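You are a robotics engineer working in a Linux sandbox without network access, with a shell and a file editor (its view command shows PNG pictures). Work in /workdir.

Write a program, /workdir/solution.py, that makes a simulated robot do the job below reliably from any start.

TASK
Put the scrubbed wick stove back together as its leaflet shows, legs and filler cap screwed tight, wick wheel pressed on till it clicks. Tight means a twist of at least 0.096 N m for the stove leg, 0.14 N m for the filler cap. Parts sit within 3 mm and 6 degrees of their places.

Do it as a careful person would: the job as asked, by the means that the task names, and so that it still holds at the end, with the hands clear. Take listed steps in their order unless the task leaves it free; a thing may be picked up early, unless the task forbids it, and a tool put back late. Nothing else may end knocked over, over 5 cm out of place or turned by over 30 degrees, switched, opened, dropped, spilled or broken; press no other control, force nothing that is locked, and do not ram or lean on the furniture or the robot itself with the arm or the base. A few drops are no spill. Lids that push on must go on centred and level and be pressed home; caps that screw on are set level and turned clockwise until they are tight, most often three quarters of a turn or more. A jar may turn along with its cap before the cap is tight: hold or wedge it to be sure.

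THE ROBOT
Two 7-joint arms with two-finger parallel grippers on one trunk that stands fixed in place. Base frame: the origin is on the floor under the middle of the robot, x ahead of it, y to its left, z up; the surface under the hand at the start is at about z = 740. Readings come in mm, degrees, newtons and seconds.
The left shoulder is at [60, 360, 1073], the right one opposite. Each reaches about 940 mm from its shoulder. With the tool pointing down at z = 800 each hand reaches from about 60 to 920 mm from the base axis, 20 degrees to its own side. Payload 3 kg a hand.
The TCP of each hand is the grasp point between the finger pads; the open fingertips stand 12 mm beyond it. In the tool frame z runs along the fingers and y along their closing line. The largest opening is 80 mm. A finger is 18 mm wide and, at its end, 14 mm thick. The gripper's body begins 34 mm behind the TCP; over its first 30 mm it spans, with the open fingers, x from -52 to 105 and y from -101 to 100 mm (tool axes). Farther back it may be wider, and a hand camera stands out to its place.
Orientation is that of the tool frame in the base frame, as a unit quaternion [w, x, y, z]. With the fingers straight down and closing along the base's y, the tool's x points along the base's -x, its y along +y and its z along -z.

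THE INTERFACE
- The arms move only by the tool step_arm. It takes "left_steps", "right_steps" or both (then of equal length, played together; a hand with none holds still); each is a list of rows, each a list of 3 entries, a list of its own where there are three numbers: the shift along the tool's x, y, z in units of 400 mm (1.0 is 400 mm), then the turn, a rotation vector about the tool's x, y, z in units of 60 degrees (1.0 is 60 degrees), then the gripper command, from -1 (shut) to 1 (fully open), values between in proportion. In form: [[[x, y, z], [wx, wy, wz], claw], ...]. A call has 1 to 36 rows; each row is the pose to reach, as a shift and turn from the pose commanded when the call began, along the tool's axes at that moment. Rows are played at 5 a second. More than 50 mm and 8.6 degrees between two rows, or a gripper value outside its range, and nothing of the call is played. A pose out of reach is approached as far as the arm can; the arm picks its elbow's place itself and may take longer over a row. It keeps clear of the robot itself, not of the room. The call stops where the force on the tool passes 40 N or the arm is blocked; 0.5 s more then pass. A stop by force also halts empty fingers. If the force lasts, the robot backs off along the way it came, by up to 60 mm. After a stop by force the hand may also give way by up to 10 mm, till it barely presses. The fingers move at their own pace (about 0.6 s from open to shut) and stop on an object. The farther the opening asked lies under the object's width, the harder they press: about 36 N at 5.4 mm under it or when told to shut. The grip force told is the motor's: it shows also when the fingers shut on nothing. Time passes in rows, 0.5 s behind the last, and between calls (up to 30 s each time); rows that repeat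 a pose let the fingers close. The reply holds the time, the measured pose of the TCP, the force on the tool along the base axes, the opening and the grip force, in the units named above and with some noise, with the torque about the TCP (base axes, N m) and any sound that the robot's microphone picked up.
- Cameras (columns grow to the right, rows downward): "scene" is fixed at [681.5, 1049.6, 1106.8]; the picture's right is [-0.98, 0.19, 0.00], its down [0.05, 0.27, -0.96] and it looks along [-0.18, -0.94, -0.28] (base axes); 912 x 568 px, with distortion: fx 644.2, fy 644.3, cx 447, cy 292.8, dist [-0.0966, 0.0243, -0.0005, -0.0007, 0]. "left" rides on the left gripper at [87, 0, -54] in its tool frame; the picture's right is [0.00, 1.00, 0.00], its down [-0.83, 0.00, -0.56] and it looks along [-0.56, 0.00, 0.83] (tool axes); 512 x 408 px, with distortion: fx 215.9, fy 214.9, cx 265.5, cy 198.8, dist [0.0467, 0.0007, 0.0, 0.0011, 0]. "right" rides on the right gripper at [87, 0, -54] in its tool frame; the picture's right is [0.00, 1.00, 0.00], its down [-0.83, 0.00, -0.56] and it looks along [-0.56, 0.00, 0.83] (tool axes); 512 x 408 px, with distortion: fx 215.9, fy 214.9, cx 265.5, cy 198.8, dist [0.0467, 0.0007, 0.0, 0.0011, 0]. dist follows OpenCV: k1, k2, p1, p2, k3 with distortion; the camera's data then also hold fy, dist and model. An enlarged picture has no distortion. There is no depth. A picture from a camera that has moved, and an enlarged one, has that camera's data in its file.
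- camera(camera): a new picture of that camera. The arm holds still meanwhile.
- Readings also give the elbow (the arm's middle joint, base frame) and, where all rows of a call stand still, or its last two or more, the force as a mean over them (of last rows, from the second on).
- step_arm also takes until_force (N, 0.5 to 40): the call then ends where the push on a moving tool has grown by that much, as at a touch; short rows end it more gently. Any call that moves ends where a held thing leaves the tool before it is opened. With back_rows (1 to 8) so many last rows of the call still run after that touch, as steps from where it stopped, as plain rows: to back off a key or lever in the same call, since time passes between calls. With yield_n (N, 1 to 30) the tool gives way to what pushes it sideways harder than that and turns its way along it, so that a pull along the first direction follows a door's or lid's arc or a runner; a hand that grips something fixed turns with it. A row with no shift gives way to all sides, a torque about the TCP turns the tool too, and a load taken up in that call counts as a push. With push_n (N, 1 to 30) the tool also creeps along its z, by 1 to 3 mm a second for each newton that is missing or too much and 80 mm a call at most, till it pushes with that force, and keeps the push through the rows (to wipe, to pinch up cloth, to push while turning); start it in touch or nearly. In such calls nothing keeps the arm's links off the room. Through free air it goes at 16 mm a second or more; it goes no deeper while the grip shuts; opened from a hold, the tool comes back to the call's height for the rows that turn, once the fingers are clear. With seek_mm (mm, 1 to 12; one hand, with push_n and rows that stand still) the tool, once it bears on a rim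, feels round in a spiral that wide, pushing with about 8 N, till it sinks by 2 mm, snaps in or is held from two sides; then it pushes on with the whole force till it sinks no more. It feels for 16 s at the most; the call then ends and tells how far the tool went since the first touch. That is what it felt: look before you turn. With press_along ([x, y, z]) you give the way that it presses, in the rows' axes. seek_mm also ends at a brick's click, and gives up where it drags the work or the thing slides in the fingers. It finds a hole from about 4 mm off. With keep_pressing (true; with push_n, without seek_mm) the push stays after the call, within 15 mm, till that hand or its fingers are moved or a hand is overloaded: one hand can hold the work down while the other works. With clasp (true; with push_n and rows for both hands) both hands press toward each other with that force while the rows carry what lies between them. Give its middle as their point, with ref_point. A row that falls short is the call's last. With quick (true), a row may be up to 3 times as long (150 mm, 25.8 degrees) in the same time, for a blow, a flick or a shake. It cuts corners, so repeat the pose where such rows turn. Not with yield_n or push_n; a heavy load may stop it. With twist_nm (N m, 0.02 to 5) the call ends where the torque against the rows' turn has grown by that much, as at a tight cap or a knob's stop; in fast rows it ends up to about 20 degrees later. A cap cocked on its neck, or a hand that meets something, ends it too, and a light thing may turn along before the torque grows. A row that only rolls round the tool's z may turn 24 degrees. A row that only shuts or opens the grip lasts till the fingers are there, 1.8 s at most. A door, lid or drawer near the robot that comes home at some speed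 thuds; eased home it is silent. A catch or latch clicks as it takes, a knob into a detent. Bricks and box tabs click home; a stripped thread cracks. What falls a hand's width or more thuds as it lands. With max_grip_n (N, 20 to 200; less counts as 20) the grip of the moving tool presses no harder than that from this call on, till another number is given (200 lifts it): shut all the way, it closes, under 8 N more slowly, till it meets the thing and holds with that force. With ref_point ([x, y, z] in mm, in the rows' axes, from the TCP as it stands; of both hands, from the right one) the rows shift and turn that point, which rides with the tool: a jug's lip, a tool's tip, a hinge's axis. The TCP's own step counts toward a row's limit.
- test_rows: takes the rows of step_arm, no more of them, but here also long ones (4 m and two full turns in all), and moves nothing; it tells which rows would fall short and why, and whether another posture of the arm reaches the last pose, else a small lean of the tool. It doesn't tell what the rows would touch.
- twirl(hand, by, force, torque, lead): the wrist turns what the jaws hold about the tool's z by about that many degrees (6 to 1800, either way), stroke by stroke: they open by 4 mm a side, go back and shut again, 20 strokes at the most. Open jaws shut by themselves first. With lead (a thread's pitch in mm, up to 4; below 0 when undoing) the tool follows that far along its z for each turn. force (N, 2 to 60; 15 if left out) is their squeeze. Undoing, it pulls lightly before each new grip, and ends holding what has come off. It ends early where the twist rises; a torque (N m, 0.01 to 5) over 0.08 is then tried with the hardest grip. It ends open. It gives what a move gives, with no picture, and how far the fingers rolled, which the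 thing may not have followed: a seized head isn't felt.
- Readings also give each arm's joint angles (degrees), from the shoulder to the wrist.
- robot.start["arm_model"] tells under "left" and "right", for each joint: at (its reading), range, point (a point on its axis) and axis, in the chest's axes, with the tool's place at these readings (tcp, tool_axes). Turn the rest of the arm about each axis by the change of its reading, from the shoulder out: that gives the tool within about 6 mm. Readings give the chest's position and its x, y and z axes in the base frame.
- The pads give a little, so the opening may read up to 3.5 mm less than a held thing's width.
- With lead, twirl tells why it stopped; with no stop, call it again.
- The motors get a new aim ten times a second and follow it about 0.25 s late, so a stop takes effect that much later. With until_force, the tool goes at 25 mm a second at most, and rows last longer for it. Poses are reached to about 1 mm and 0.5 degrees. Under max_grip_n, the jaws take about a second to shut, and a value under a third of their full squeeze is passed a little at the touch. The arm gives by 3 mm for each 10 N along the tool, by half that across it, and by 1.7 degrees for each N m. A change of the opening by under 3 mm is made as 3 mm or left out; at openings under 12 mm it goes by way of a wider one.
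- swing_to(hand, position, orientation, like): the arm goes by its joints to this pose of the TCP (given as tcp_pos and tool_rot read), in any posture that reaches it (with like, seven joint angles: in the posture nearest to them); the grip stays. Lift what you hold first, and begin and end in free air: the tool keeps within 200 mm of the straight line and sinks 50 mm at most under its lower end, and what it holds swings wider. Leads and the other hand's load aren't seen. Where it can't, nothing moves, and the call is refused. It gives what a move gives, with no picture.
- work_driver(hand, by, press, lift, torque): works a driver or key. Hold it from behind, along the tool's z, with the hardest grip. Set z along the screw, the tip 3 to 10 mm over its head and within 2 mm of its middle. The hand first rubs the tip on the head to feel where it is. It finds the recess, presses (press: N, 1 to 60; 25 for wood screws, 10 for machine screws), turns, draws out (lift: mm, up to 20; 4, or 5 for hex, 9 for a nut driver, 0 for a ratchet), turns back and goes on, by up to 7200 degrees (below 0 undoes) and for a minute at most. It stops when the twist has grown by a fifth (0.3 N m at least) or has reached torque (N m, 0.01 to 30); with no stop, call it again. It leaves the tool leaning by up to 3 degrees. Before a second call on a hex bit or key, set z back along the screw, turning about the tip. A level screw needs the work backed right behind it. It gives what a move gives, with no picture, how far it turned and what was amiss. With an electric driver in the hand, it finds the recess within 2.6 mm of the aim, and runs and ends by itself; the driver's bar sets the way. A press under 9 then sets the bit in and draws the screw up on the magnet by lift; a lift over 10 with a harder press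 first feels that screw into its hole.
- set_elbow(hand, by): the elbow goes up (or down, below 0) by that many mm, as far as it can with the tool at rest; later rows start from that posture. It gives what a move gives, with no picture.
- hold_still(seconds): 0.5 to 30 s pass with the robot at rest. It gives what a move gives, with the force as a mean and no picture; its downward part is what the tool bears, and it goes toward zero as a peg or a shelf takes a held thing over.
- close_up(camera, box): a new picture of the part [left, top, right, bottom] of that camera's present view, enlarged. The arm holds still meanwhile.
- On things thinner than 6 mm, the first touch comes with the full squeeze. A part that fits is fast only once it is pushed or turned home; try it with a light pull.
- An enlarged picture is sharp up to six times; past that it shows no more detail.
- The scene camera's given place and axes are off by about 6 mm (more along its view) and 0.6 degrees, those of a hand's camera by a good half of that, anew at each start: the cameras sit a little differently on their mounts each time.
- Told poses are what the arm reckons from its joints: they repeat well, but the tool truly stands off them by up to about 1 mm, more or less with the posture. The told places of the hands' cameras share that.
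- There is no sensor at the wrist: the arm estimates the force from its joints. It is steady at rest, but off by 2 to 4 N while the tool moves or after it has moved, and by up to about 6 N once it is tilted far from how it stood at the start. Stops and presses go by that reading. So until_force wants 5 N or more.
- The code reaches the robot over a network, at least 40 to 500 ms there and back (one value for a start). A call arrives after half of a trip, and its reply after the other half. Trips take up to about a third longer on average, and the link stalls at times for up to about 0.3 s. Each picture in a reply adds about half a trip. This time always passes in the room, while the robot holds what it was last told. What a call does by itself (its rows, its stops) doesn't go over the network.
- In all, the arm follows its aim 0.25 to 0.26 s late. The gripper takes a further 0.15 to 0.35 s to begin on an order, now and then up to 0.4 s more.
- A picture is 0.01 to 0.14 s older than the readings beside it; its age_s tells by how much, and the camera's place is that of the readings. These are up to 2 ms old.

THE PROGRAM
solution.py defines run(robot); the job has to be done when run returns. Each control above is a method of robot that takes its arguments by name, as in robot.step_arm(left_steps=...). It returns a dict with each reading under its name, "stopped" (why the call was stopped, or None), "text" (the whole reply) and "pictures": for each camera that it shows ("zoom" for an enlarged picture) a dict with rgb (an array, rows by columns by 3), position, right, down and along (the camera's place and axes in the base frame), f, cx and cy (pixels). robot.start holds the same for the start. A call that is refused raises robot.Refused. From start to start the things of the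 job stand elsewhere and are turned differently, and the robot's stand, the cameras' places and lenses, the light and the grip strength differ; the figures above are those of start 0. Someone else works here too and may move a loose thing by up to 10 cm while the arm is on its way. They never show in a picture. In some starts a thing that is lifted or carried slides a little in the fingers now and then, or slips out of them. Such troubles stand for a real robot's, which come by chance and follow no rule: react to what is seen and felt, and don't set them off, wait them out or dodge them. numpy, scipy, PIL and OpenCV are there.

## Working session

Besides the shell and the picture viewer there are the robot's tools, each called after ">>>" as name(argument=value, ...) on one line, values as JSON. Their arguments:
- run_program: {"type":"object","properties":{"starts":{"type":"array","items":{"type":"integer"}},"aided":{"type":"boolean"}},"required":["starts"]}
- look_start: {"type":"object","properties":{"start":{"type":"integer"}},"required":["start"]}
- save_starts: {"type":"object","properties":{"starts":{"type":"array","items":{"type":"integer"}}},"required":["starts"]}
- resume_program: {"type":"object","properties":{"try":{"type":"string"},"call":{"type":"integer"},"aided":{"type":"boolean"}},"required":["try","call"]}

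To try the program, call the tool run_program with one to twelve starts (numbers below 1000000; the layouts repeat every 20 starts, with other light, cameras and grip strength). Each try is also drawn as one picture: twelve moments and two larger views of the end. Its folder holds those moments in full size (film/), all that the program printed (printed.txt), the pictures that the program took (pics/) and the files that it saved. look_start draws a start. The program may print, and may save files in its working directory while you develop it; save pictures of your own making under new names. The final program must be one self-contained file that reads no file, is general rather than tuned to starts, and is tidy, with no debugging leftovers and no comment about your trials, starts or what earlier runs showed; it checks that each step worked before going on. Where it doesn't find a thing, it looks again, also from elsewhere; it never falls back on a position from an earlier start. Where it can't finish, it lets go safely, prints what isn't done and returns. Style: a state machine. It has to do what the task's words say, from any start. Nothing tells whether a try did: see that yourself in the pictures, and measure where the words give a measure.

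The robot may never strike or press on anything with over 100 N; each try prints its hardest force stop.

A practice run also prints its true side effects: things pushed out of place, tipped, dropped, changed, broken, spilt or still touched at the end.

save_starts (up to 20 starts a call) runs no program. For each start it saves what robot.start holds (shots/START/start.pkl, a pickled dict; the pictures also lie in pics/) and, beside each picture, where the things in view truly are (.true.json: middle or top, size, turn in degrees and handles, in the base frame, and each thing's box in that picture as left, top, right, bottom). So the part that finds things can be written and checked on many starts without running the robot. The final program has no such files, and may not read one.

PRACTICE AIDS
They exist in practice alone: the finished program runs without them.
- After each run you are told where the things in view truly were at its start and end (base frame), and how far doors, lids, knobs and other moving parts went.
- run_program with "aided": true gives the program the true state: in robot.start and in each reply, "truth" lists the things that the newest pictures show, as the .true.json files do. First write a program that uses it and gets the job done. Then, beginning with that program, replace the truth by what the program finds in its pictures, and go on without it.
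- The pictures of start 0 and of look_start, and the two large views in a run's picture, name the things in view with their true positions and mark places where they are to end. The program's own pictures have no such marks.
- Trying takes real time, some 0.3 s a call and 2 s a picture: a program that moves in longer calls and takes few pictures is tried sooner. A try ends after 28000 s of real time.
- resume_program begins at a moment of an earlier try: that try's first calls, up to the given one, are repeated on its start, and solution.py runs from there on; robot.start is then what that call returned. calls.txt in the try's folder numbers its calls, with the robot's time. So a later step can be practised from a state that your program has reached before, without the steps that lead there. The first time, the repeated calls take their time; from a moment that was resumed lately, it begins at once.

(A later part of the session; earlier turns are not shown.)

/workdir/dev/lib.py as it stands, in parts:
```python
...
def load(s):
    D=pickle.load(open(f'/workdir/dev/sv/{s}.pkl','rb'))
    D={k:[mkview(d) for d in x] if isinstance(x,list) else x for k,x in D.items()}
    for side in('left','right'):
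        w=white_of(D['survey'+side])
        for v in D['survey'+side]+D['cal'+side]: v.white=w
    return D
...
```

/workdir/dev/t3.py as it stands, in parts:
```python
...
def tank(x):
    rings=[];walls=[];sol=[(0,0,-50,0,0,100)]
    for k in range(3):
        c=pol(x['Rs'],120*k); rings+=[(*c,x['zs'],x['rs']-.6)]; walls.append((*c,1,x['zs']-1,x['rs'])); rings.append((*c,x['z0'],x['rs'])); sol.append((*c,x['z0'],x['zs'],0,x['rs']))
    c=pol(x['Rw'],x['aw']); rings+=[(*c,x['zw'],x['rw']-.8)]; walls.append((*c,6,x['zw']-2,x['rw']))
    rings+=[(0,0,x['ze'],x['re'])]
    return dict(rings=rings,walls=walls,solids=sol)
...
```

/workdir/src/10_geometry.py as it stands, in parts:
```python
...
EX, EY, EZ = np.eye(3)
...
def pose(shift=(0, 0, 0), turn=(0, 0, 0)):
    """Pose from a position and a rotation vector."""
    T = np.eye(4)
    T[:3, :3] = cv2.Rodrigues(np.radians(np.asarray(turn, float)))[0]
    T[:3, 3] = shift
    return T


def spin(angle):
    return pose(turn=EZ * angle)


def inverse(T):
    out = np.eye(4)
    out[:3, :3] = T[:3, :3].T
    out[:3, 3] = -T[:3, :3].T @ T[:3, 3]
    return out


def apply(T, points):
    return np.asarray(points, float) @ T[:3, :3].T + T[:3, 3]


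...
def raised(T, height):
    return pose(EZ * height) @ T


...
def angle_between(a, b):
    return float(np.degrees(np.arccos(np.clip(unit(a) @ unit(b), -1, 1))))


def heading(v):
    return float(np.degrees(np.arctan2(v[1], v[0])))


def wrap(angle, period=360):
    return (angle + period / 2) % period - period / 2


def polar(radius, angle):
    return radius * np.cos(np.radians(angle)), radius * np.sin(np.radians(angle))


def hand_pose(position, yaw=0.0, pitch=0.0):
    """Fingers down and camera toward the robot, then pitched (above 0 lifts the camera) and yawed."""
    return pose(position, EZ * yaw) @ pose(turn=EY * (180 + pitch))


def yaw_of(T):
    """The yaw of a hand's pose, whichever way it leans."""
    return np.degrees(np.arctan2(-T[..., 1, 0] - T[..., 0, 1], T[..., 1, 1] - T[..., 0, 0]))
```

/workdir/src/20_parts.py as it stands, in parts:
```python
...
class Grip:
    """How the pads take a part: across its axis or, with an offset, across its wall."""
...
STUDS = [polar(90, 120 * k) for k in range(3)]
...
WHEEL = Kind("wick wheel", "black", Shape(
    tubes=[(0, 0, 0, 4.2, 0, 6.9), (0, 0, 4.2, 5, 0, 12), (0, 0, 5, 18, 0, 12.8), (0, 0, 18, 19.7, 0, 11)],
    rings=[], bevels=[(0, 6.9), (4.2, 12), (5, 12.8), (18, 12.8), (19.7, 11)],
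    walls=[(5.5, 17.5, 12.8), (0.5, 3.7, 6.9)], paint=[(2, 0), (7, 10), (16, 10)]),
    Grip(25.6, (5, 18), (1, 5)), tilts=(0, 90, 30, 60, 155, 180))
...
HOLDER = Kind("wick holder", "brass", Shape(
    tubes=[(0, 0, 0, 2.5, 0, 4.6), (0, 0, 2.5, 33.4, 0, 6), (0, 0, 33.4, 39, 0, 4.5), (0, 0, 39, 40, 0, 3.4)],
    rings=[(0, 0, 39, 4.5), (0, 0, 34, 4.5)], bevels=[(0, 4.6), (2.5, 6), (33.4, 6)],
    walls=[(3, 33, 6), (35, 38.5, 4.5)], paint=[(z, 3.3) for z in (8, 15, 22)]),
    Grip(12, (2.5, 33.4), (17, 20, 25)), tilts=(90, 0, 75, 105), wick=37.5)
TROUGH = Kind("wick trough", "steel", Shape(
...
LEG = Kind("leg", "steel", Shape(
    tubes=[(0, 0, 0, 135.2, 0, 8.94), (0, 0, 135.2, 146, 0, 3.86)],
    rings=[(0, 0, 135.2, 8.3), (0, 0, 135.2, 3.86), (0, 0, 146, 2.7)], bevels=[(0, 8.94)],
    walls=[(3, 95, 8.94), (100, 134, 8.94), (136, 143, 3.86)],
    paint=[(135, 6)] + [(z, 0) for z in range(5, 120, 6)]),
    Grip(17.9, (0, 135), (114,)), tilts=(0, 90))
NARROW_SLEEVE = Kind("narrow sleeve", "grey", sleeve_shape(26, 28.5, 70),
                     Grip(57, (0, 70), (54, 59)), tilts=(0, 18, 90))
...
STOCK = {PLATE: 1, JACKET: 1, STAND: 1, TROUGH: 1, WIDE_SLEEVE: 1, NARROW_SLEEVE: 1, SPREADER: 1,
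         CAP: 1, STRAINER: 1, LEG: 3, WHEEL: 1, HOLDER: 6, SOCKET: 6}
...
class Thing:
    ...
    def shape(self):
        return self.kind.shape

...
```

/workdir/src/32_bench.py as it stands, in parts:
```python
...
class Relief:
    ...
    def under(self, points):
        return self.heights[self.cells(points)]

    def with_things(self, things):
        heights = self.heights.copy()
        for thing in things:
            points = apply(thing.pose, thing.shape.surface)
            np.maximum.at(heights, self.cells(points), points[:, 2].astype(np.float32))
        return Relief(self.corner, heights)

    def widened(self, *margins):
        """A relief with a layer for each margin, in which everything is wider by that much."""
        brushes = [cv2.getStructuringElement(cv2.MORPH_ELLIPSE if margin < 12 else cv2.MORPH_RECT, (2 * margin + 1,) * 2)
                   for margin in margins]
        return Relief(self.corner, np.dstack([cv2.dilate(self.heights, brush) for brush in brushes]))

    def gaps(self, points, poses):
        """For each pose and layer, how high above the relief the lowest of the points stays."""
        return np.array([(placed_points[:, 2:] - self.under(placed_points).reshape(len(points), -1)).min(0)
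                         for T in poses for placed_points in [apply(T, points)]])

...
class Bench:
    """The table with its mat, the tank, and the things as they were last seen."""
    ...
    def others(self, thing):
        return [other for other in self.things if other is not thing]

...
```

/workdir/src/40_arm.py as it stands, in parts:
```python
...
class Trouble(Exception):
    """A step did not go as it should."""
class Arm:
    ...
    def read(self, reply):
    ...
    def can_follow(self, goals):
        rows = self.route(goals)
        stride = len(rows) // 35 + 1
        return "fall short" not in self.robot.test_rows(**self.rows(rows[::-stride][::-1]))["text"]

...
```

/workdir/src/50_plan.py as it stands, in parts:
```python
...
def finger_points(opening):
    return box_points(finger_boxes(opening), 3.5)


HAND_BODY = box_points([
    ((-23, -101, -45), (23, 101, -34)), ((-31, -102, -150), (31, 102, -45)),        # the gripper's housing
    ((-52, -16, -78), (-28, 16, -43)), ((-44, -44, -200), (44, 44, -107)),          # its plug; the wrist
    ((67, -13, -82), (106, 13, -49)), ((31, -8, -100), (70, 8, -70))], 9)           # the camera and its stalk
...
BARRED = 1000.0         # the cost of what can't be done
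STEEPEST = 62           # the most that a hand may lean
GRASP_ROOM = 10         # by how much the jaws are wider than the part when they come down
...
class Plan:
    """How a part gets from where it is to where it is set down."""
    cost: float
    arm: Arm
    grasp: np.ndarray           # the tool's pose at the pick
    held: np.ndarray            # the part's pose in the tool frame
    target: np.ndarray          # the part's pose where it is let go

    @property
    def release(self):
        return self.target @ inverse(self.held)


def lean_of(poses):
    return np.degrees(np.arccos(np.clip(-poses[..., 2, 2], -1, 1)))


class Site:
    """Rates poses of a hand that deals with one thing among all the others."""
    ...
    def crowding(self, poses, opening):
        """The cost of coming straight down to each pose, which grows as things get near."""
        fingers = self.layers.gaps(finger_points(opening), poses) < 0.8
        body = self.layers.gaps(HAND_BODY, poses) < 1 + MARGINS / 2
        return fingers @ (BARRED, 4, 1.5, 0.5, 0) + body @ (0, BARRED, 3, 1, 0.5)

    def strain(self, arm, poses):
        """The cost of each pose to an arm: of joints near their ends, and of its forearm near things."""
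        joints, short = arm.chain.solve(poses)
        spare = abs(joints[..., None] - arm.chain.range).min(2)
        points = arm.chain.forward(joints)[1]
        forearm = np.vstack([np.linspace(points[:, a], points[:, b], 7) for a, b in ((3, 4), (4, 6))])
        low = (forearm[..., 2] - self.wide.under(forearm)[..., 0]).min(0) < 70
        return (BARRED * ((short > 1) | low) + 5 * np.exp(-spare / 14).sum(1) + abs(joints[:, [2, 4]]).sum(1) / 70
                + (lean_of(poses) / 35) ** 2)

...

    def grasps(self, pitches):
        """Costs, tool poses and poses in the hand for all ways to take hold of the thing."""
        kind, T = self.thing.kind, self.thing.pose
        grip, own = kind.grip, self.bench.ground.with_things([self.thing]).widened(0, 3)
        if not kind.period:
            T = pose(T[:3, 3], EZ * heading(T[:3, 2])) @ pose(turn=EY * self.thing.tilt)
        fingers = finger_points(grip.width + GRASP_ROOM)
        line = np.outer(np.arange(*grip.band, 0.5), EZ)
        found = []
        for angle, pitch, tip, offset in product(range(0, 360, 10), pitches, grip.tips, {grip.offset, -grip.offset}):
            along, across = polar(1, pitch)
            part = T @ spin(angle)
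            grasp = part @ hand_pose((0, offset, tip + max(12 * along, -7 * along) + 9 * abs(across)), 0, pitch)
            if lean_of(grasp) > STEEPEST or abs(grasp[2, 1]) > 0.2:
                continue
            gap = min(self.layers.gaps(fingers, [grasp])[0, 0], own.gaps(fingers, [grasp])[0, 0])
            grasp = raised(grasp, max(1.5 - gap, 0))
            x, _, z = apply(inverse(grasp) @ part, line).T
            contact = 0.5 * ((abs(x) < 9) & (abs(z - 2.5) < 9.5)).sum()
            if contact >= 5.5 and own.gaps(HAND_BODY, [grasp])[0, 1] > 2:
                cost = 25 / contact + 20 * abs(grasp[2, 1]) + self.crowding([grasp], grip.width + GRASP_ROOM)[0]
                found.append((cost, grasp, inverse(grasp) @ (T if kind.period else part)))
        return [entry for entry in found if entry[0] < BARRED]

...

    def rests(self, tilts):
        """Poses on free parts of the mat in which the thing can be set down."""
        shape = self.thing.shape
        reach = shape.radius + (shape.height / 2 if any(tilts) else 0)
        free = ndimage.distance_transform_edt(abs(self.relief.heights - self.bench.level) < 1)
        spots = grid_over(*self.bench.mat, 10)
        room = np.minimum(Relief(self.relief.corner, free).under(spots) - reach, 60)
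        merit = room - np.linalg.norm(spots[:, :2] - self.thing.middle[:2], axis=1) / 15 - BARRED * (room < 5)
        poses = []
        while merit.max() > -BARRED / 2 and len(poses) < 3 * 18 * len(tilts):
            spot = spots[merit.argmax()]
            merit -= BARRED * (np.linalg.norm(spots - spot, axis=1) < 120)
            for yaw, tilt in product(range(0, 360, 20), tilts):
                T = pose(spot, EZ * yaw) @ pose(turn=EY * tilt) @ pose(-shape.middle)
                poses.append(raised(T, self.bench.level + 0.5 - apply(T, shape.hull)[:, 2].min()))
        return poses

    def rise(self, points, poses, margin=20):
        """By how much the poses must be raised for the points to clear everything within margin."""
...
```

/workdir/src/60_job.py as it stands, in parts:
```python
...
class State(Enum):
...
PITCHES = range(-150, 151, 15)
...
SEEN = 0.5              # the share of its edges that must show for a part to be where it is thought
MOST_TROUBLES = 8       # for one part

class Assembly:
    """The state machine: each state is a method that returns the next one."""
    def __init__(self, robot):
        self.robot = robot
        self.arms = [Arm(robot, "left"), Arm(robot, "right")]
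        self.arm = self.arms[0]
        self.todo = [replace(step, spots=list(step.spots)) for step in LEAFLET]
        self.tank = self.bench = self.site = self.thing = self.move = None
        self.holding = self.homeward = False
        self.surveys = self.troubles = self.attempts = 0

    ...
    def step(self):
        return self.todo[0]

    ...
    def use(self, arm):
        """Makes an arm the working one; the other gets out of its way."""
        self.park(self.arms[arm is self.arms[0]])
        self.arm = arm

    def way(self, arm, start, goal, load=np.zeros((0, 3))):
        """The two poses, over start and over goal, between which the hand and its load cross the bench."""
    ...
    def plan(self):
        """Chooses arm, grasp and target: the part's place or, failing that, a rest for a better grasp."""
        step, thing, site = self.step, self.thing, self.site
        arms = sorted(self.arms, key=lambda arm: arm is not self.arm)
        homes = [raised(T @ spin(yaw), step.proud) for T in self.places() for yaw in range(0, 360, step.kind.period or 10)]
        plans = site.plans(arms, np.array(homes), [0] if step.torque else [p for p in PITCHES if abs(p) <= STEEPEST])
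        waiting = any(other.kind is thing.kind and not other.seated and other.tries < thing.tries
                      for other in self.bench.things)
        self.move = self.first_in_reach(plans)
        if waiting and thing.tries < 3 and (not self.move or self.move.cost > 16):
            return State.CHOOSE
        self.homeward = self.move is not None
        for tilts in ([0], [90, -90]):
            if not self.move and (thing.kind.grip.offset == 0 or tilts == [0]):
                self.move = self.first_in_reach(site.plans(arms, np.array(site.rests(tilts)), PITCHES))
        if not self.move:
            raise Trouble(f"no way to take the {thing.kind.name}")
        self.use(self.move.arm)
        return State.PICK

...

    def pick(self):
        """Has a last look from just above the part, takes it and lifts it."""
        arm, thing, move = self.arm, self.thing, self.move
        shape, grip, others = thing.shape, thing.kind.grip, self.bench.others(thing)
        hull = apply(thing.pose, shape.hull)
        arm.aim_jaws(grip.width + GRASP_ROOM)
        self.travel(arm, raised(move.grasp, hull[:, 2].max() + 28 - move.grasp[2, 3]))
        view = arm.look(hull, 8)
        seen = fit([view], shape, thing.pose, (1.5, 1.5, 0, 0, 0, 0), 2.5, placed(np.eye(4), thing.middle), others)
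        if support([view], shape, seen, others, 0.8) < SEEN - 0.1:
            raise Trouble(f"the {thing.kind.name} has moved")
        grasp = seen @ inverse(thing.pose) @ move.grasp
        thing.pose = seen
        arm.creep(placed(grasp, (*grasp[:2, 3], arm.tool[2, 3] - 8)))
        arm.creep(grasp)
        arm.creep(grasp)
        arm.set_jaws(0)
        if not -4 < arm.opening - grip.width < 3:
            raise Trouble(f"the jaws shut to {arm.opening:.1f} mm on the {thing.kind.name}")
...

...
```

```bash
        move.held = placed(inverse(arm.tool) @ grasp @ move.held, apply(inverse(arm.tool) @ grasp, move.held[:3, 3]))
        move.held[1, 3] = (inverse(grasp) @ seen)[1, 3]
        self.holding, self.attempts = True, 0
        if arm.feel(raised(arm.tool, 25), 18):
            raise Trouble(f"the {thing.kind.name} is stuck")
        return State.CARRY

    def load(self):
        return apply(self.move.held, self.thing.shape.surface[::7])

    def hover(self, margin, gap):
        """The tool pose at which the part hangs a gap above all that is within margin of its target."""
        return raised(self.move.release, gap + max(self.site.rise(self.load(), [self.move.release], margin), 0))

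    def carry(self):
        """Brings the part over its target."""
        self.travel(self.arm, self.hover(20, 14), self.load())
        self.sight()
        return State.SEAT

    def sight(self):
        """Measures in one picture how the part sits in the hand and where the stove is."""
        arm, thing, move = self.arm, self.thing, self.move
        shape, tank = thing.shape, self.bench.tank
        around = apply(move.target, circle(0, 0, 10, 45, 8))
        view = arm.look(np.vstack([apply(arm.tool @ move.held, shape.hull), around]), 6)
        held = measure_in_hand(view, thing.kind, move.held)
        if held is None:
            raise Trouble(f"the {thing.kind.name} does not show in the hand")
        move.held, thing.pose = held, view.tool @ held
        if self.homeward:
            before = tank.pose
            self.bench.track_stove([view], [thing])
            move.target = tank.pose @ inverse(before) @ move.target

    def seat(self):
        """Lowers the part by feel; where it lands on a rim, the hand feels round for the way in."""
        arm, move = self.arm, self.move
        self.attempts += 1
        arm.creep(placed(move.release, (*move.release[:2, 3], self.hover(20, 14)[2, 3])))
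        arm.creep(self.hover(6, 4))
        self.sight()
        arm.creep(self.hover(6, 3))
        fastened = self.homeward and (self.step.torque or self.step.clicks)
        arm.sounds = ""
        arm.feel(raised(move.release, -4 if fastened else 0), 7, pace=2.5)
        if self.homeward and self.height_left() > 2.5:
            arm.seek(4, 8)
        if self.height_left() < 2.5 or not self.homeward:
            return State.FASTEN if fastened else State.RELEASE
        if self.attempts >= 3:
            raise Trouble(f"the {self.thing.kind.name} does not go into its place")
        arm.go(raised(arm.tool, self.hover(20, 14)[2, 3] - arm.tool[2, 3]), pace=8)
        return State.CARRY

    def height_left(self):
        return (self.arm.tool @ self.move.held - self.move.target)[2, 3]

    def fasten(self):
        """Presses the part on till it clicks, or screws it on till it is tight."""
        arm, step = self.arm, self.step
        if step.clicks:
            for force in (30, 34):
                if not arm.sounds:
                    arm.feel(raised(arm.tool, -20), force, pace=1.0)
            if not arm.sounds:
                raise Trouble(f"the {step.kind.name} did not click")
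            return State.RELEASE
        self.holding = False
        for _ in range(3):
            reply = arm.read(self.robot.twirl(hand=arm.side, by=1440, force=15, torque=step.torque, lead=step.pitch))
            arm.aim_jaws(arm.opening)
            if "torque asked" in (reply["stopped"] or ""):
                return State.RELEASE
        raise Trouble(f"the {step.kind.name} does not get tight")

    def release(self):
        """Opens as far as there is room and lifts the hand off."""
        arm, thing = self.arm, self.thing
        thing.pose = self.move.target
        if self.holding:
            arm.play([raised(arm.tool, np.clip(0.3 * (arm.force[2] - 3), 0, 10))] * 2)
            openings = thing.kind.grip.width + np.array([12, 8, 5])
            arm.set_jaws(next((opening for opening in openings
                               if self.site.rise(finger_points(opening), [arm.tool], 1) < 0), openings[-1]))
            self.holding = False
        arm.creep(raised(arm.tool, 30))
        return State.VERIFY if self.homeward else State.LOCATE

    def verify(self):
        """Looks whether the part sits in its place; one that is off is taken again."""
        thing, step, others = self.thing, self.step, self.bench.others(self.thing)
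        thing.pose = raised(thing.pose, -step.proud)
        self.views = self.inspect(40)
        self.bench.track_stove(self.views, [thing])
        poses = [fit(self.views, thing.shape, raised(thing.pose, lift), (3, 3, 3, 3, 3, 3 if thing.kind.period else 0),
                     3, screens=others) for lift in (0, 5, 10)]
        thing.pose = max(poses, key=lambda T: support(self.views, thing.shape, T, others))
        if support(self.views, thing.shape, thing.pose, others, 0.8) < SEEN:
            raise Trouble(f"the {thing.kind.name} does not show in its place")
        index, place = self.nearest_place(thing.pose)
        off = inverse(place) @ thing.pose
        yaw = abs(wrap(heading(off[:3, 0]), thing.kind.period)) if thing.kind.period else 0
        print(f"{thing.kind.name}: {np.round(off[:3, 3], 1)} mm and {max(thing.tilt, yaw):.1f} degrees off its place")
        if np.linalg.norm(off[:3, 3]) > (2.4 if thing.tries == 1 else 3) or max(thing.tilt, yaw) > 5:
            if not (step.torque or step.clicks):
                thing.tries += 1
                self.troubles += 1
                return State.PLAN if self.troubles < MOST_TROUBLES else State.FINISH
        thing.seated, self.troubles = True, 0
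        self.site = Site(self.bench)
        del step.spots[index]
        if not step.spots:
            del self.todo[0]
        return State.CHOOSE

    def recover(self):
        """Gets the hand clear; a part that it still holds is set down on the mat."""
        arm = self.arm
        if self.holding and arm.opening < self.thing.kind.grip.width - 4:
            self.holding = False
        if self.holding and self.homeward:
            rests = np.array(self.site.rests([0]))
            cost = self.site.cost(arm, rests @ inverse(self.move.held), arm.opening) if len(rests) else [BARRED]
            if min(cost) < BARRED:
                self.move.target, self.homeward = rests[np.argmin(cost)], False
                return State.CARRY
        self.holding = False
        arm.set_jaws(arm.opening + 6)
        arm.go(raised(arm.tool, 60), pace=10)
        if self.troubles >= MOST_TROUBLES:
            return State.FINISH
        return State.SURVEY if all(arm.calibrated for arm in self.arms) else State.CALIBRATE

    def finish(self):
        """Tells what is left undone and takes both hands away."""
        for step in self.todo:
            print(f"not done: {len(step.spots)} x {step.kind.name}")
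        for arm in sorted(self.arms, key=lambda arm: arm is not self.arm):
            self.park(arm)
        return State.DONE


def run(robot):
    Assembly(robot).run()
E
python - <<'E'
p='/workdir/src/40_arm.py'; s=open(p).read()
s=s.replace('''    def route(self, goals, pace=40.0):
        """Rows through the goals; the hand yaws the way round that its last joint allows."""
        keys = [np.hstack([self.tool[:3, 3], swing(-EZ, self.tool[:3, 2]), self.unwound(self.tool, self.joints[6])])]
''','''    def route(self, goals, pace=40.0, start=None):
        """Rows through the goals; the hand yaws the way round that its last joint allows."""
        start = self.tool if start is None else start
        joints = self.joints if start is self.tool else self.chain.solve([start])[0][0]
        keys = [np.hstack([start[:3, 3], swing(-EZ, start[:3, 2]), self.unwound(start, joints[6])])]
''')
s=s.replace("        self.claw = 1.0\n","        self.calibrated = False\n        self.claw = 1.0\n")
open(p,'w').write(s)
p='/workdir/src/10_geometry.py'; s=open(p).read()
s=s.replace("import dataclass, field","import dataclass, field, replace")
open(p,'w').write(s)
p='/workdir/src/30_vision.py'; s=open(p).read()
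s=s.replace('''    matches = [match_edges(view, TANK.shape, T, 2) for view, T in zip(views, poses)]
''','''    turn = max(range(0, 360, 60), key=lambda turn: sum(
        support([view], TANK.shape, T @ spin(turn), slack=1.5) for view, T in zip(views, poses)))
    poses = [fit([view], TANK.shape, T @ spin(turn), (5, 5, 8, 0.5, 0.5, 2), 2) for view, T in zip(views, poses)]
    matches = [match_edges(view, TANK.shape, T, 2) for view, T in zip(views, poses)]
''')
s=s.replace('''def slide(view''','''def measure_in_hand(view, kind, held):
    """The pose in the tool frame of a part that was last held so; None if it is gone."""
    twist = 1.5 if kind.period or kind.grip.offset else 0

    def attempt(start, spread):
        T = fit([view], kind.shape, view.tool @ start, spread, 2.5, view.tool)
        return support([view], kind.shape, T), inverse(view.tool) @ T

    share, best = attempt(held, (1.2, 0.5, 0.6, 1.5, 2.5, twist))
    if share < 0.65:
        down = -view.tool[2, :3] * (1, 0, 1)
        slid = max((attempt(pose(down * slip, EY * turn) @ held, (2, 0.5, 2, 3, 5, twist))
                    for slip in (0, 3, 6, 10) for turn in (-20, -10, 0, 10, 20)), key=lambda result: result[0])
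        if slid[0] > share + 0.12:
            share, best = slid
    return best if share > 0.3 else None


def slide(view''')
open(p,'w').write(s)
E
cat > dev/tplan.py <<'E'
exec(open('/workdir/dev/lib.py').read())
import os
class FakeRobot:
    Refused=KeyError
    def __init__(s,n): s.start=pickle.load(open(f'/workdir/shots/{n%20}/start.pkl','rb'))
for s in eval(sys.argv[1]):
    D=load(s); views=D['surveyleft']+D['surveyright']; tank=D['tankright']
    b=Bench(tank,views); fn=f'/tmp/all{s}.pkl'; print('==',s,tank[:2,3].round(),(b.mat-tank[:2,3]).round().tolist())
    if not os.path.exists(fn):
        for kind,n in STOCK.items(): b.things+=search(views,kind,b,b.things,b.spots(np.clip(kind.shape.radius/6,2.5,4.5)),n)[:n]
        pickle.dump([(t.kind.name,t.pose,t.likeness) for t in b.things[1:]],open(fn,'wb'))
    else: b.things+=[Thing([k for k in STOCK if k.name==n][0],T,l) for n,T,l in pickle.load(open(fn,'rb'))]
    A=Assembly(FakeRobot(s)); A.bench=b; A.tank=tank
    for a in A.arms: a.can_follow=lambda g:True
    A.use=lambda arm:setattr(A,'arm',arm)
    while A.todo:
        A.choose(); t0=time.time(); A.site=Site(b,A.thing); th=A.thing
        try: st=A.plan()
        except Trouble as e: print('  !!',e,th.middle.round(),round(th.tilt)); st=None
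        if st is State.CHOOSE: print('  postponed',th.kind.name,A.move and round(A.move.cost,1)); continue
        if st:
            m=A.move
            if m.cost>9 or not A.homeward or len(sys.argv)>2 or th.tilt>4:
                print(f'  {th.kind.name:14s} l{th.likeness:.2f} {th.middle.round()} tilt {th.tilt:3.0f} {m.arm.side[0]} cost {m.cost:4.1f} yaw {yaw_of(m.grasp):4.0f}>{yaw_of(m.release):4.0f} lean {lean_of(m.grasp):2.0f}>{lean_of(m.release):2.0f} crowd {A.site.crowding([m.grasp],th.kind.grip.width+10)[0]} {A.site.crowding([m.release],th.kind.grip.width)[0]} {"" if A.homeward else "REST"} {time.time()-t0:.1f}s')
            if not A.homeward and th.tries<4: th.pose=m.target; continue
            th.pose=raised(m.target,-A.step.proud); i,_=A.nearest_place(th.pose)
        else: i=0; th.pose=A.places()[0]
        th.seated=True; del A.step.spots[i]
        if not A.step.spots: del A.todo[0]
E
python dev/tplan.py "[23]" v > /tmp/a.txt 2>&1 & python dev/tplan.py "[27]" > /tmp/b.txt 2>&1; wait; cat /tmp/a.txt /tmp/b.txt
```

```text
== 23 [455. -55.] [[-115.0, -440.0], [242.0, 439.0]]
  fuel strainer  l0.91 [ 488. -505.  751.] tilt   0 r cost  4.4 yaw   60>  60 lean  0> 0 crowd 0.0 0.0  0.7s
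  wick wheel     l0.74 [327. 278. 750.] tilt  12 r cost  7.4 yaw   19>  20 lean 12> 0 crowd 2.0 0.0  1.2s
  filler cap     l0.82 [ 342. -511.  756.] tilt  22 r cost  8.1 yaw   83>  80 lean 22> 0 crowd 0.5 2.0  0.3s
  postponed wick holder None
  wick holder    l0.79 [325. 120. 759.] tilt   0 r cost  3.0 yaw  150> 150 lean  0> 0 crowd 0.0 0.0  3.0s
  wick holder    l0.65 [372. 124. 769.] tilt   0 r cost  2.9 yaw  100> 100 lean  0> 0 crowd 0.0 0.0  2.5s
  wick holder    l0.72 [352. 167. 770.] tilt   0 r cost  2.9 yaw   90>  90 lean  0> 0 crowd 0.0 0.0  2.3s
  wick holder    l0.83 [364. 223. 769.] tilt   0 r cost  8.1 yaw   30>-180 lean 30>30 crowd 1.5 0.0  1.4s
  wick holder    l0.74 [357. 397. 760.] tilt   0 r cost  6.3 yaw  180>  60 lean 30>30 crowd 0.0 0.0  1.8s
  !! no way to take the wick holder [321. 218. 745.] 87
  wick trough    l0.90 [ 361. -292.  762.] tilt   0 l cost  5.3 yaw -135>-150 lean  0> 0 crowd 0.0 2.0  1.6s
  leg            l0.90 [394. 250. 823.] tilt   0 r cost  2.4 yaw   40>  40 lean  0> 0 crowd 0.0 0.0  0.7s
  leg            l0.89 [394. 301. 822.] tilt   0 r cost  2.6 yaw   39>  40 lean  0> 0 crowd 0.0 0.0  0.3s
  leg            l0.90 [394. 350. 822.] tilt   0 r cost  3.6 yaw   80>  80 lean  0> 0 crowd 0.0 0.0  0.3s
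  narrow sleeve  l0.78 [623. -52. 783.] tilt   0 l cost  4.1 yaw  -30> -40 lean 15>15 crowd 0.5 0.0 REST 2.6s
  narrow sleeve  l0.78 [630. -55. 785.] tilt   0 r cost  3.1 yaw   40>  40 lean 15>15 crowd 0.0 0.0 REST 2.7s
  narrow sleeve  l0.78 [630. -55. 785.] tilt   0 r cost  3.1 yaw   40>  40 lean 15>15 crowd 0.0 0.0 REST 2.6s
  narrow sleeve  l0.78 [630. -55. 785.] tilt   0 r cost  3.1 yaw   40>  40 lean 15>15 crowd 0.0 0.0 REST 2.7s
  wide sleeve    l0.75 [642.  84. 784.] tilt   0 l cost  3.6 yaw  -78>-110 lean 15>15 crowd 0.0 0.5  2.5s
  jacket         l0.77 [ 648. -220.  797.] tilt   0 r cost  2.1 yaw   22>  20 lean  0> 0 crowd 0.0 0.0  2.3s
  flame spreader l0.87 [ 416. -504.  759.] tilt  22 r cost  5.1 yaw   90>  60 lean 22> 0 crowd 0.0 0.5  0.4s
  top plate      l0.92 [598. 265. 756.] tilt   0 l cost  4.9 yaw  -50> -50 lean  0> 0 crowd 0.0 0.0  0.9s
  pot stand      l0.72 [ 648. -468.  764.] tilt   7 r cost  4.8 yaw  105>  90 lean  7> 0 crowd 0.0 0.0  0.8s
== 27 [505. -55.] [[-115.0, -438.0], [243.0, 440.0]]
  !! no way to take the wick wheel [378. 261. 752.] 91
  wick holder    l0.90 [365. 149. 745.] tilt  90 r cost 12.5 yaw -180>-180 lean 45>45 crowd 2.5 0.5  0.6s
  wick holder    l0.74 [473. 340. 770.] tilt   0 l cost 18.5 yaw    0>-120 lean 60>60 crowd 6.5 2.0  1.0s
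  narrow sleeve  l0.77 [698. -59. 784.] tilt   0 l cost  3.8 yaw -139>-140 lean 15>15 crowd 0.5 0.0 REST 2.3s
  wide sleeve    l0.76 [705.  51. 784.] tilt   0 l cost  9.5 yaw -110>-110 lean 15>15 crowd 0.0 6.5  2.6s
```

```bash
cd /workdir; sed -i 's|cost = 25 / contact + |cost = 25 / min(contact, 11) + |' src/50_plan.py; cat > dev/t13.py <<'E'
exec(open('/workdir/dev/lib.py').read())
class FakeRobot:
    Refused=KeyError
    def __init__(s,n): s.start=pickle.load(open(f'/workdir/shots/{n%20}/start.pkl','rb'))
def setup(s):
    D=load(s); b=Bench(D['tankright'],D['surveyleft']+D['surveyright'])
    b.things+=[Thing([k for k in STOCK if k.name==n][0],T,l) for n,T,l in pickle.load(open(f'/tmp/all{s}.pkl','rb'))]
    return b,Assembly(FakeRobot(s))
for s,kind in ((23,HOLDER),(27,WHEEL)):
    b,A=setup(s); th=[t for t in b.things if t.kind is kind and t.tilt>45][0]
    print(s,th.middle,th.pose[:3,2],[(t.kind.name[-6:],(t.middle-th.middle).round().tolist()) for t in b.things if 0<np.linalg.norm((t.middle-th.middle)[:2])<110])
    site=Site(b,th); G=site.grasps(PITCHES)
    for c,g,h in G: print(round(c,1),'yaw',round(yaw_of(g)),'lean',round(lean_of(g)),'pitch',round(angle_between(h[:3,2],-EZ)),[round(site.strain(a,g[None])[0],1) for a in A.arms])
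b,A=setup(23); th=[t for t in b.things if t.kind is NARROW_SLEEVE][0]
for c in STUDS: b.things.append(Thing(LEG,b.tank.pose@pose((*c,52))))
site=Site(b,th)
P=np.array([b.tank.pose@hand_pose((0,0,147.8),y) for y in range(0,130,10)])
print(site.layers.gaps(HAND_BODY,P).round(1))
E
python dev/t13.py
```

```text
23 [321.37 218.07 745.21] [0.99 0.1  0.05] [('leg', [73.0, 32.0, 77.0]), (' wheel', [5.0, 60.0, 5.0]), ('holder', [43.0, 5.0, 24.0]), ('holder', [4.0, -98.0, 14.0]), ('holder', [31.0, -52.0, 24.0]), ('holder', [51.0, -94.0, 24.0]), ('he mat', [58.0, -77.0, 9.0]), ('he mat', [58.0, -31.0, 9.0])]
27 [377.93 261.08 752.49] [-0.33  0.94 -0.01] [('leg', [67.0, 40.0, 71.0]), ('leg', [67.0, -10.0, 70.0]), ('holder', [-1.0, -83.0, 6.0]), ('he mat', [52.0, -73.0, 1.0])]
[[109.8 109.8   5.6   5.6 -16.2]
 [ -5.4  -5.4 -16.2 -16.2 -16.2]
 [-16.2 -16.2 -16.2 -16.2 -16.2]
 [-16.2 -16.2 -16.2 -16.2 -16.2]
 [-16.2 -16.2 -16.2 -16.2 -16.2]
 [ -5.4  -5.4 -16.2 -16.2 -16.2]
 [ -1.2  -1.2  -1.2  -5.2 -16.2]
 [ -5.4  -5.4 -16.2 -16.2 -16.2]
 [-16.2 -16.2 -16.2 -16.2 -16.2]
 [-16.2 -16.2 -16.2 -16.2 -16.2]
 [-16.2 -16.2 -16.2 -16.2 -16.2]
 [ -5.4  -5.4 -16.2 -16.2 -16.2]
 [109.8 109.8   5.6  -5.2 -16.2]]
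```

```bash
cd /workdir; python - <<'E'
p='src/50_plan.py'; s=open(p).read()
old=s[s.index("    def grasps(self"):s.index("    def rests(")]
new='''    def grasps(self, pitches, endwise):
        """Cost, tool pose, pose in the hand and width for all ways to take hold of the thing."""
        kind, T = self.thing.kind, self.thing.pose
        own = self.bench.ground.with_things([self.thing]).widened(0, 3)
        if not kind.period:
            T = pose(T[:3, 3], EZ * heading(T[:3, 2])) @ pose(turn=EY * self.thing.tilt)
        ways = [(kind.grip, T @ spin(angle), T @ spin(0 if kind.period else angle)) for angle in range(0, 360, 10)]
        if endwise and kind.shape.height < 60:
            across = T @ pose(kind.shape.middle, -90 * EY)
            ways += [(Grip(kind.shape.height, (-4, 4), (-5,)), across @ spin(angle), T) for angle in (-90, 90)]
        found = []
        for grip, frame, part in ways:
            fingers, line = finger_points(grip.width + GRASP_ROOM), np.outer(np.arange(*grip.band, 0.5), EZ)
            for pitch, tip, offset in product(pitches, grip.tips, {grip.offset, -grip.offset}):
                along, aslant = polar(1, pitch)
                grasp = frame @ hand_pose((0, offset, tip + max(12 * along, -7 * along) + 9 * abs(aslant)), 0, pitch)
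                if lean_of(grasp) > STEEPEST or abs(grasp[2, 1]) > 0.2:
                    continue
                gap = min(self.layers.gaps(fingers, [grasp])[0, 0], own.gaps(fingers, [grasp])[0, 0])
                grasp = raised(grasp, max(1.5 - gap, 0))
                x, _, z = apply(inverse(grasp) @ frame, line).T
                contact = 0.5 * ((abs(x) < 7.8) & (abs(z - 2.5) < 8.3)).sum()
                if contact >= 4 and own.gaps(HAND_BODY, [grasp])[0, 1] > 2:
                    cost = 18 / min(contact, 9) + 20 * abs(grasp[2, 1]) + self.crowding([grasp], grip.width + GRASP_ROOM)[0]
                    found.append((cost, grasp, inverse(grasp) @ part, grip.width))
        return [entry for entry in found if entry[0] < BARRED]

    def plans(self, arms, targets, pitches, homeward):
        """The ways to bring the thing to one of the targets; the first arm is preferred."""
        grasps, plans, known = self.grasps(pitches, endwise=not homeward), [], {}
        if not grasps or not len(targets):
            return []
        picks = [(cost + strain + 0.7 * rank + (0 if homeward else DETOUR), arm, *grasp) for rank, arm in enumerate(arms)
                 for (cost, *grasp), strain in zip(grasps, self.strain(arm, np.array([entry[1] for entry in grasps])))]
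        for cost, arm, grasp, held, width in sorted(picks, key=lambda pick: pick[0]):
            if cost > min([BARRED] + [plan.cost + 2 for plan in plans]):
                break
            releases, key = targets @ inverse(held), (arm, *np.round(held * (20, 20, 20, 1)).flat)
            if key not in known:
                known[key] = self.cost(arm, releases, width)
            costs = cost + known[key] + abs(wrap(yaw_of(releases) - yaw_of(grasp))) / 200
            plans += [Plan(costs[k], arm, grasp, held, width, targets[k], homeward)
                      for k in np.argsort(costs)[:2] if costs[k] < BARRED]
        return plans

'''
s=s.replace(old,new)
s=s.replace('''    target: np.ndarray          # the part's pose where it is let go
''','''    width: float                # of the part between the pads
    target: np.ndarray          # the part's pose where it is let go
    homeward: bool              # whether that is its place on the stove
''')
s=s.replace("STEEPEST = 62 ","DETOUR = 9.0            # the cost of setting a part down on the mat to take it anew\nSTEEPEST = 62 ")
s=s.replace("        return poses\n\n    def rise","        return np.array(poses)\n\n    def rise")
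open(p,'w').write(s)
p='src/60_job.py'; s=open(p).read()
old=s[s.index("        plans = site.plans(arms, np.array(homes)"):s.index("    def pick(self)")]
new='''        pitches = [0] if step.torque else [pitch for pitch in PITCHES if abs(pitch) <= STEEPEST]
        self.move = self.first_in_reach(site.plans(arms, np.array(homes), pitches, True))
        if not self.move or self.move.cost > AWKWARD:
            if any(other.kind is thing.kind and not other.seated and other.tries < min(thing.tries, 2)
                   for other in self.bench.things):
                return State.CHOOSE
            rests = site.rests([0, 90, -90] if thing.tilt > 45 else [0])
            self.move = self.first_in_reach(site.plans(arms, rests, PITCHES, False) + [self.move] * bool(self.move))
        if not self.move:
            raise Trouble(f"no way to take the {thing.kind.name}")
        self.use(self.move.arm)
        return State.PICK

    def first_in_reach(self, plans):
        """The cheapest plan whose whole way the arm can follow."""
        plans = sorted(plans, key=lambda plan: plan.cost)
        for _ in range(14):
            if not plans:
                break
            plan = plans[0]
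            there = self.way(plan.arm, plan.arm.tool, plan.grasp)
            onward = self.way(plan.arm, plan.grasp, plan.release, apply(plan.held, self.thing.shape.hull))
            if plan.arm.can_follow([*there, plan.grasp, *onward, plan.release]):
                return plan
            plans = [other for other in plans if not other.resembles(plan)]
        return None

'''
s=s.replace(old,new)
s=s.replace("self.holding = self.homeward = False","self.holding = False")
s=s.replace("self.move.target, self.homeward =","self.move.target, self.move.homeward =")
s=s.replace("self.homeward","self.move.homeward")
s=s.replace("shape, grip, others = thing.shape, thing.kind.grip, self.bench.others(thing)","shape, others = thing.shape, self.bench.others(thing)")
s=s.replace("grip.width + GRASP_ROOM","move.width + GRASP_ROOM").replace("arm.opening - grip.width","arm.opening - move.width")
s=s.replace("openings = thing.kind.grip.width +","openings = self.move.width +").replace("self.thing.kind.grip.width - 4","self.move.width - 4")
s=s.replace("rests = np.array(self.site.rests([0]))","rests = self.site.rests([0])")
s=s.replace("MOST_TROUBLES = 8 ","AWKWARD = 15            # the cost of a plan above which other ways are weighed\nMOST_TROUBLES = 8 ")
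open(p,'w').write(s)
p='src/50_plan.py'; s=open(p).read()
s=s.replace('''        return self.target @ inverse(self.held)
''','''        return self.target @ inverse(self.held)

    def resembles(self, other):
        return self.arm is other.arm and all(np.allclose(a[:3, :3], b[:3, :3], atol=0.2) for a, b in (
            (self.grasp, other.grasp), (self.release, other.release)))
''')
open(p,'w').write(s)
p='src/20_parts.py'; s=open(p).read()
s=s.replace("(17, 20, 25)","(10, 17, 20, 25)")
open(p,'w').write(s)
E
sed -i 's/A\.homeward/A.move.homeward/g; s/th.kind.grip.width/m.width/g' dev/tplan.py
cat >> dev/t13.py <<'E'
T=b.tank.pose@pose((0,0,76.8))
G=site.grasps([0],False); c,g,h,w=G[0]; print(h.round(2))
R=np.array([T@spin(y) for y in range(0,360,10)])@inverse(h)
print(yaw_of(R).round(), site.crowding(R,w), site.strain(A.arms[0],R).round())
E
sed -i 's/site.grasps(PITCHES)/site.grasps(PITCHES,True)/; s/for c,g,h in G/for c,g,h,w in G/' dev/t13.py; python dev/t13.py | tail -32
```

```text
23 [321.37 218.07 745.21] [0.99 0.1  0.05] [('leg', [73.0, 32.0, 77.0]), (' wheel', [5.0, 60.0, 5.0]), ('holder', [43.0, 5.0, 24.0]), ('holder', [4.0, -98.0, 14.0]), ('holder', [31.0, -52.0, 24.0]), ('holder', [51.0, -94.0, 24.0]), ('he mat', [58.0, -77.0, 9.0]), ('he mat', [58.0, -31.0, 9.0])]
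8.6 yaw 6 lean 18 pitch 105 [np.float64(1008.3), np.float64(1001.4)]
11.5 yaw -174 lean 33 pitch 120 [np.float64(6.2), np.float64(2.2)]
7.5 yaw -174 lean 48 pitch 135 [np.float64(7.6), np.float64(3.5)]
27 [377.93 261.08 752.49] [-0.33  0.94 -0.01] [('leg', [67.0, 40.0, 71.0]), ('leg', [67.0, -10.0, 70.0]), ('holder', [-1.0, -83.0, 6.0]), ('he mat', [52.0, -73.0, 1.0])]
13.8 yaw 20 lean 30 pitch 90 [np.float64(1008.6), np.float64(2.1)]
10.4 yaw 19 lean 15 pitch 90 [np.float64(1006.1), np.float64(0.8)]
6.3 yaw 19 lean 1 pitch 90 [np.float64(1003.2), np.float64(1000.3)]
[[109.8 109.8   5.6   5.6 -16.2]
 [ -5.4  -5.4 -16.2 -16.2 -16.2]
 [-16.2 -16.2 -16.2 -16.2 -16.2]
 [-16.2 -16.2 -16.2 -16.2 -16.2]
 [-16.2 -16.2 -16.2 -16.2 -16.2]
 [ -5.4  -5.4 -16.2 -16.2 -16.2]
 [ -1.2  -1.2  -1.2  -5.2 -16.2]
 [ -5.4  -5.4 -16.2 -16.2 -16.2]
 [-16.2 -16.2 -16.2 -16.2 -16.2]
 [-16.2 -16.2 -16.2 -16.2 -16.2]
 [-16.2 -16.2 -16.2 -16.2 -16.2]
 [ -5.4  -5.4 -16.2 -16.2 -16.2]
 [109.8 109.8   5.6  -5.2 -16.2]]
[[-1.  0. -0. -0.]
 [-0.  1. -0.  0.]
 [ 0.  0. -1. 66.]
 [ 0.  0.  0.  1.]]
[   0.   10.   20.   30.   40.   50.   60.   70.   80.   90.  100.  110.  120.  130.  140.  150.  160.  170. -180. -170. -160. -150. -140. -130. -120. -110. -100.  -90.
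  -80.  -70.  -60.  -50.  -40.  -30.  -20.  -10.] [   4.5 1004.5 1004.5 1004.5 1004.5 1004.5 1004.5 1004.5 1004.5 1004.5 1004.5 1004.5    4.5 1004.5 1004.5 1004.5 1004.5 1004.5 1004.5 1004.5 1004.5 1004.5 1004.5 1004.5
    4.5 1004.5 1004.5 1004.5 1004.5 1004.5 1004.5 1004.5 1004.5 1004.5 1004.5 1004.5] [   0.    0.    0.    0.    1.    1.    2. 1003. 1004. 1004. 1004.    3.    2.    1.    1.    0.    0.    0.    0.    0.    0.    0.    0.    0.    0.    0.    0.    0.
    0.    0.    0.    0.    0.    0.    0.    0.]
```

```bash
cd /workdir; python - <<'E'
p='src/50_plan.py'; s=open(p).read()
s=s.replace('''        forearm = np.vstack([np.linspace(points[:, a], points[:, b], 7) for a, b in ((3, 4), (4, 6))])
        low = (forearm[..., 2] - self.wide.under(forearm)[..., 0]).min(0) < 70
''','''        forearm = np.linspace(points[:, 3], points[:, 4], 7)
        low = (forearm[..., 2] - self.wide.under(forearm)[..., 0]).min(0) < 65
''')
open(p,'w').write(s)
E
python dev/tplan.py "[23,21,28,30]" > /tmp/a.txt 2>&1 & python dev/tplan.py "[27,32,35,39]" > /tmp/b.txt 2>&1; wait; cat /tmp/a.txt /tmp/b.txt
```

```text
== 23 [455. -55.] [[-115.0, -440.0], [242.0, 439.0]]
  wick wheel     l0.74 [327. 278. 750.] tilt  12 r cost  7.1 yaw   19>  20 lean 12> 0 crowd 2.0 0.0  1.1s
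  filler cap     l0.82 [ 342. -511.  756.] tilt  22 r cost  8.5 yaw   83>  80 lean 22> 0 crowd 0.5 2.0  0.2s
  postponed wick holder None
  wick holder    l0.72 [321. 218. 745.] tilt  87 r cost 14.3 yaw    6>   0 lean  3> 0 crowd 1.0 0.0 REST 0.5s
  wick holder    l0.72 [ 480. -385.  756.] tilt  90 r cost 12.9 yaw   -0>  70 lean 30>60 crowd 0.5 2.0  0.4s
  flame spreader l0.87 [ 416. -504.  759.] tilt  22 r cost  5.1 yaw   90>  60 lean 22> 0 crowd 0.0 0.5  0.4s
  pot stand      l0.72 [ 648. -468.  764.] tilt   7 r cost  4.2 yaw  105>  90 lean  7> 0 crowd 0.0 0.0  0.9s
== 21 [ 456. -104.] [[-115.0, -440.0], [243.0, 440.0]]
  !! no way to take the wick holder [403.  89. 756.] 89
== 28 [505. -54.] [[-115.0, -439.0], [244.0, 439.0]]
  wick wheel     l0.78 [478. 398. 749.] tilt   0 l cost 14.5 yaw -110>-110 lean 30>30 crowd 6.5 0.5  0.5s
  postponed wick holder None
  wick holder    l0.72 [439. 404. 749.] tilt  76 l cost 17.0 yaw  -85>-120 lean 29>15 crowd 2.5 0.0 REST 0.7s
  wick holder    l0.72 [630. 267. 756.] tilt  90 l cost 11.6 yaw -120>-120 lean  0> 0 crowd 0.0 0.0 REST 1.8s
  wick holder    l0.72 [630. 267. 756.] tilt  90 l cost 11.6 yaw -120>-120 lean  0> 0 crowd 0.0 0.0 REST 1.5s
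  narrow sleeve  l0.72 [763. -64. 782.] tilt  22 r cost  7.3 yaw    2>-160 lean  8>30 crowd 0.5 1.5  0.8s
  flame spreader l0.86 [ 377. -493.  758.] tilt  19 r cost  6.6 yaw    1>  10 lean  4>15 crowd 0.0 0.5  0.6s
== 30 [555.  45.] [[-115.0, -440.0], [243.0, 441.0]]
  wick wheel     l0.85 [540. 373. 760.] tilt   0 l cost 13.2 yaw -170>-170 lean 30>30 crowd 6.5 1.0  0.5s
  wick holder    l0.73 [546. 507. 747.] tilt  90 l cost  8.5 yaw   99>-180 lean 45>45 crowd 0.5 0.0  0.5s
== 27 [505. -55.] [[-115.0, -438.0], [243.0, 440.0]]
  wick wheel     l0.74 [378. 261. 752.] tilt  91 r cost 16.8 yaw   19> -10 lean  1> 0 crowd 1.5 0.0 REST 0.7s
  wick wheel     l0.74 [590. 167. 763.] tilt  90 l cost 14.1 yaw  -97>-120 lean 31>60 crowd 1.5 1.0  0.5s
  wick holder    l0.90 [365. 149. 745.] tilt  90 r cost 12.8 yaw -180> 160 lean 30>60 crowd 2.0 0.5  0.7s
  wick holder    l0.74 [473. 340. 770.] tilt   0 l cost 20.7 yaw    0> 160 lean 60>60 crowd 6.5 2.0  1.6s
== 32 [505.  -4.] [[-115.0, -440.0], [244.0, 438.0]]
  fuel strainer  l0.89 [ 385. -464.  750.] tilt  69 r cost  7.6 yaw   79>  70 lean 24>45 crowd 0.0 0.0  0.3s
  wick wheel     l0.67 [588. 179. 760.] tilt  28 l cost  6.7 yaw -138>-140 lean 28> 0 crowd 0.5 0.5  0.7s
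  wick trough    l0.87 [ 476. -205.  761.] tilt   0 r cost  9.2 yaw   90>  90 lean  0> 0 crowd 0.0 6.0  1.2s
  flame spreader l0.85 [ 383. -330.  759.] tilt  24 l cost  4.4 yaw   -0> -10 lean  9>15 crowd 0.0 0.5  0.6s
  !! no way to take the top plate [632. 317. 755.] 0
== 35 [454. -55.] [[-114.0, -438.0], [244.0, 440.0]]
  wick wheel     l0.82 [354. 416. 752.] tilt  90 l cost 12.1 yaw  -96>-130 lean 30>60 crowd 1.5 1.0  0.6s
  wick holder    l0.81 [426. 345. 769.] tilt   0 l cost 11.7 yaw  -10>-130 lean 60>60 crowd 1.0 1.0  1.0s
  wick holder    l0.67 [365. 360. 771.] tilt   0 r cost 14.0 yaw  170> 130 lean 60>60 crowd 1.0 1.0  1.2s
  wick trough    l0.88 [ 477. -300.  763.] tilt   0 r cost  9.8 yaw   10>  30 lean  0> 0 crowd 0.0 6.0  1.1s
  flame spreader l0.82 [ 323. -381.  759.] tilt  17 l cost  4.6 yaw  179> 180 lean 17> 0 crowd 0.0 0.5  0.5s
  pot stand      l0.72 [ 666. -440.  764.] tilt   8 r cost  4.4 yaw   -5> -30 lean  8> 0 crowd 0.0 0.0  0.8s
== 39 [455. -55.] [[-115.0, -439.0], [243.0, 439.0]]
  wick wheel     l0.75 [318. 162. 752.] tilt  89 l cost 13.6 yaw -151>-170 lean 44>45 crowd 2.5 2.0  0.4s
  wick holder    l0.83 [317. 381. 747.] tilt  90 r cost  9.0 yaw -178>-180 lean 45>45 crowd 0.5 0.0  0.7s
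  wick holder    l0.78 [359. 231. 769.] tilt   0 l cost  9.9 yaw  -80> -70 lean 45>45 crowd 2.5 0.5  1.1s
  wick holder    l0.76 [359. 259. 770.] tilt   0 r cost  9.1 yaw -160>  70 lean 15>15 crowd 4.5 0.0  1.1s
  wick trough    l0.93 [ 424. -255.  763.] tilt   0 l cost  9.8 yaw  -90> -90 lean  0> 0 crowd 0.5 6.0  0.9s
  pot stand      l0.75 [ 661. -458.  763.] tilt   7 r cost  3.9 yaw  -55>  30 lean  7> 0 crowd 0.0 0.0  0.5s
```

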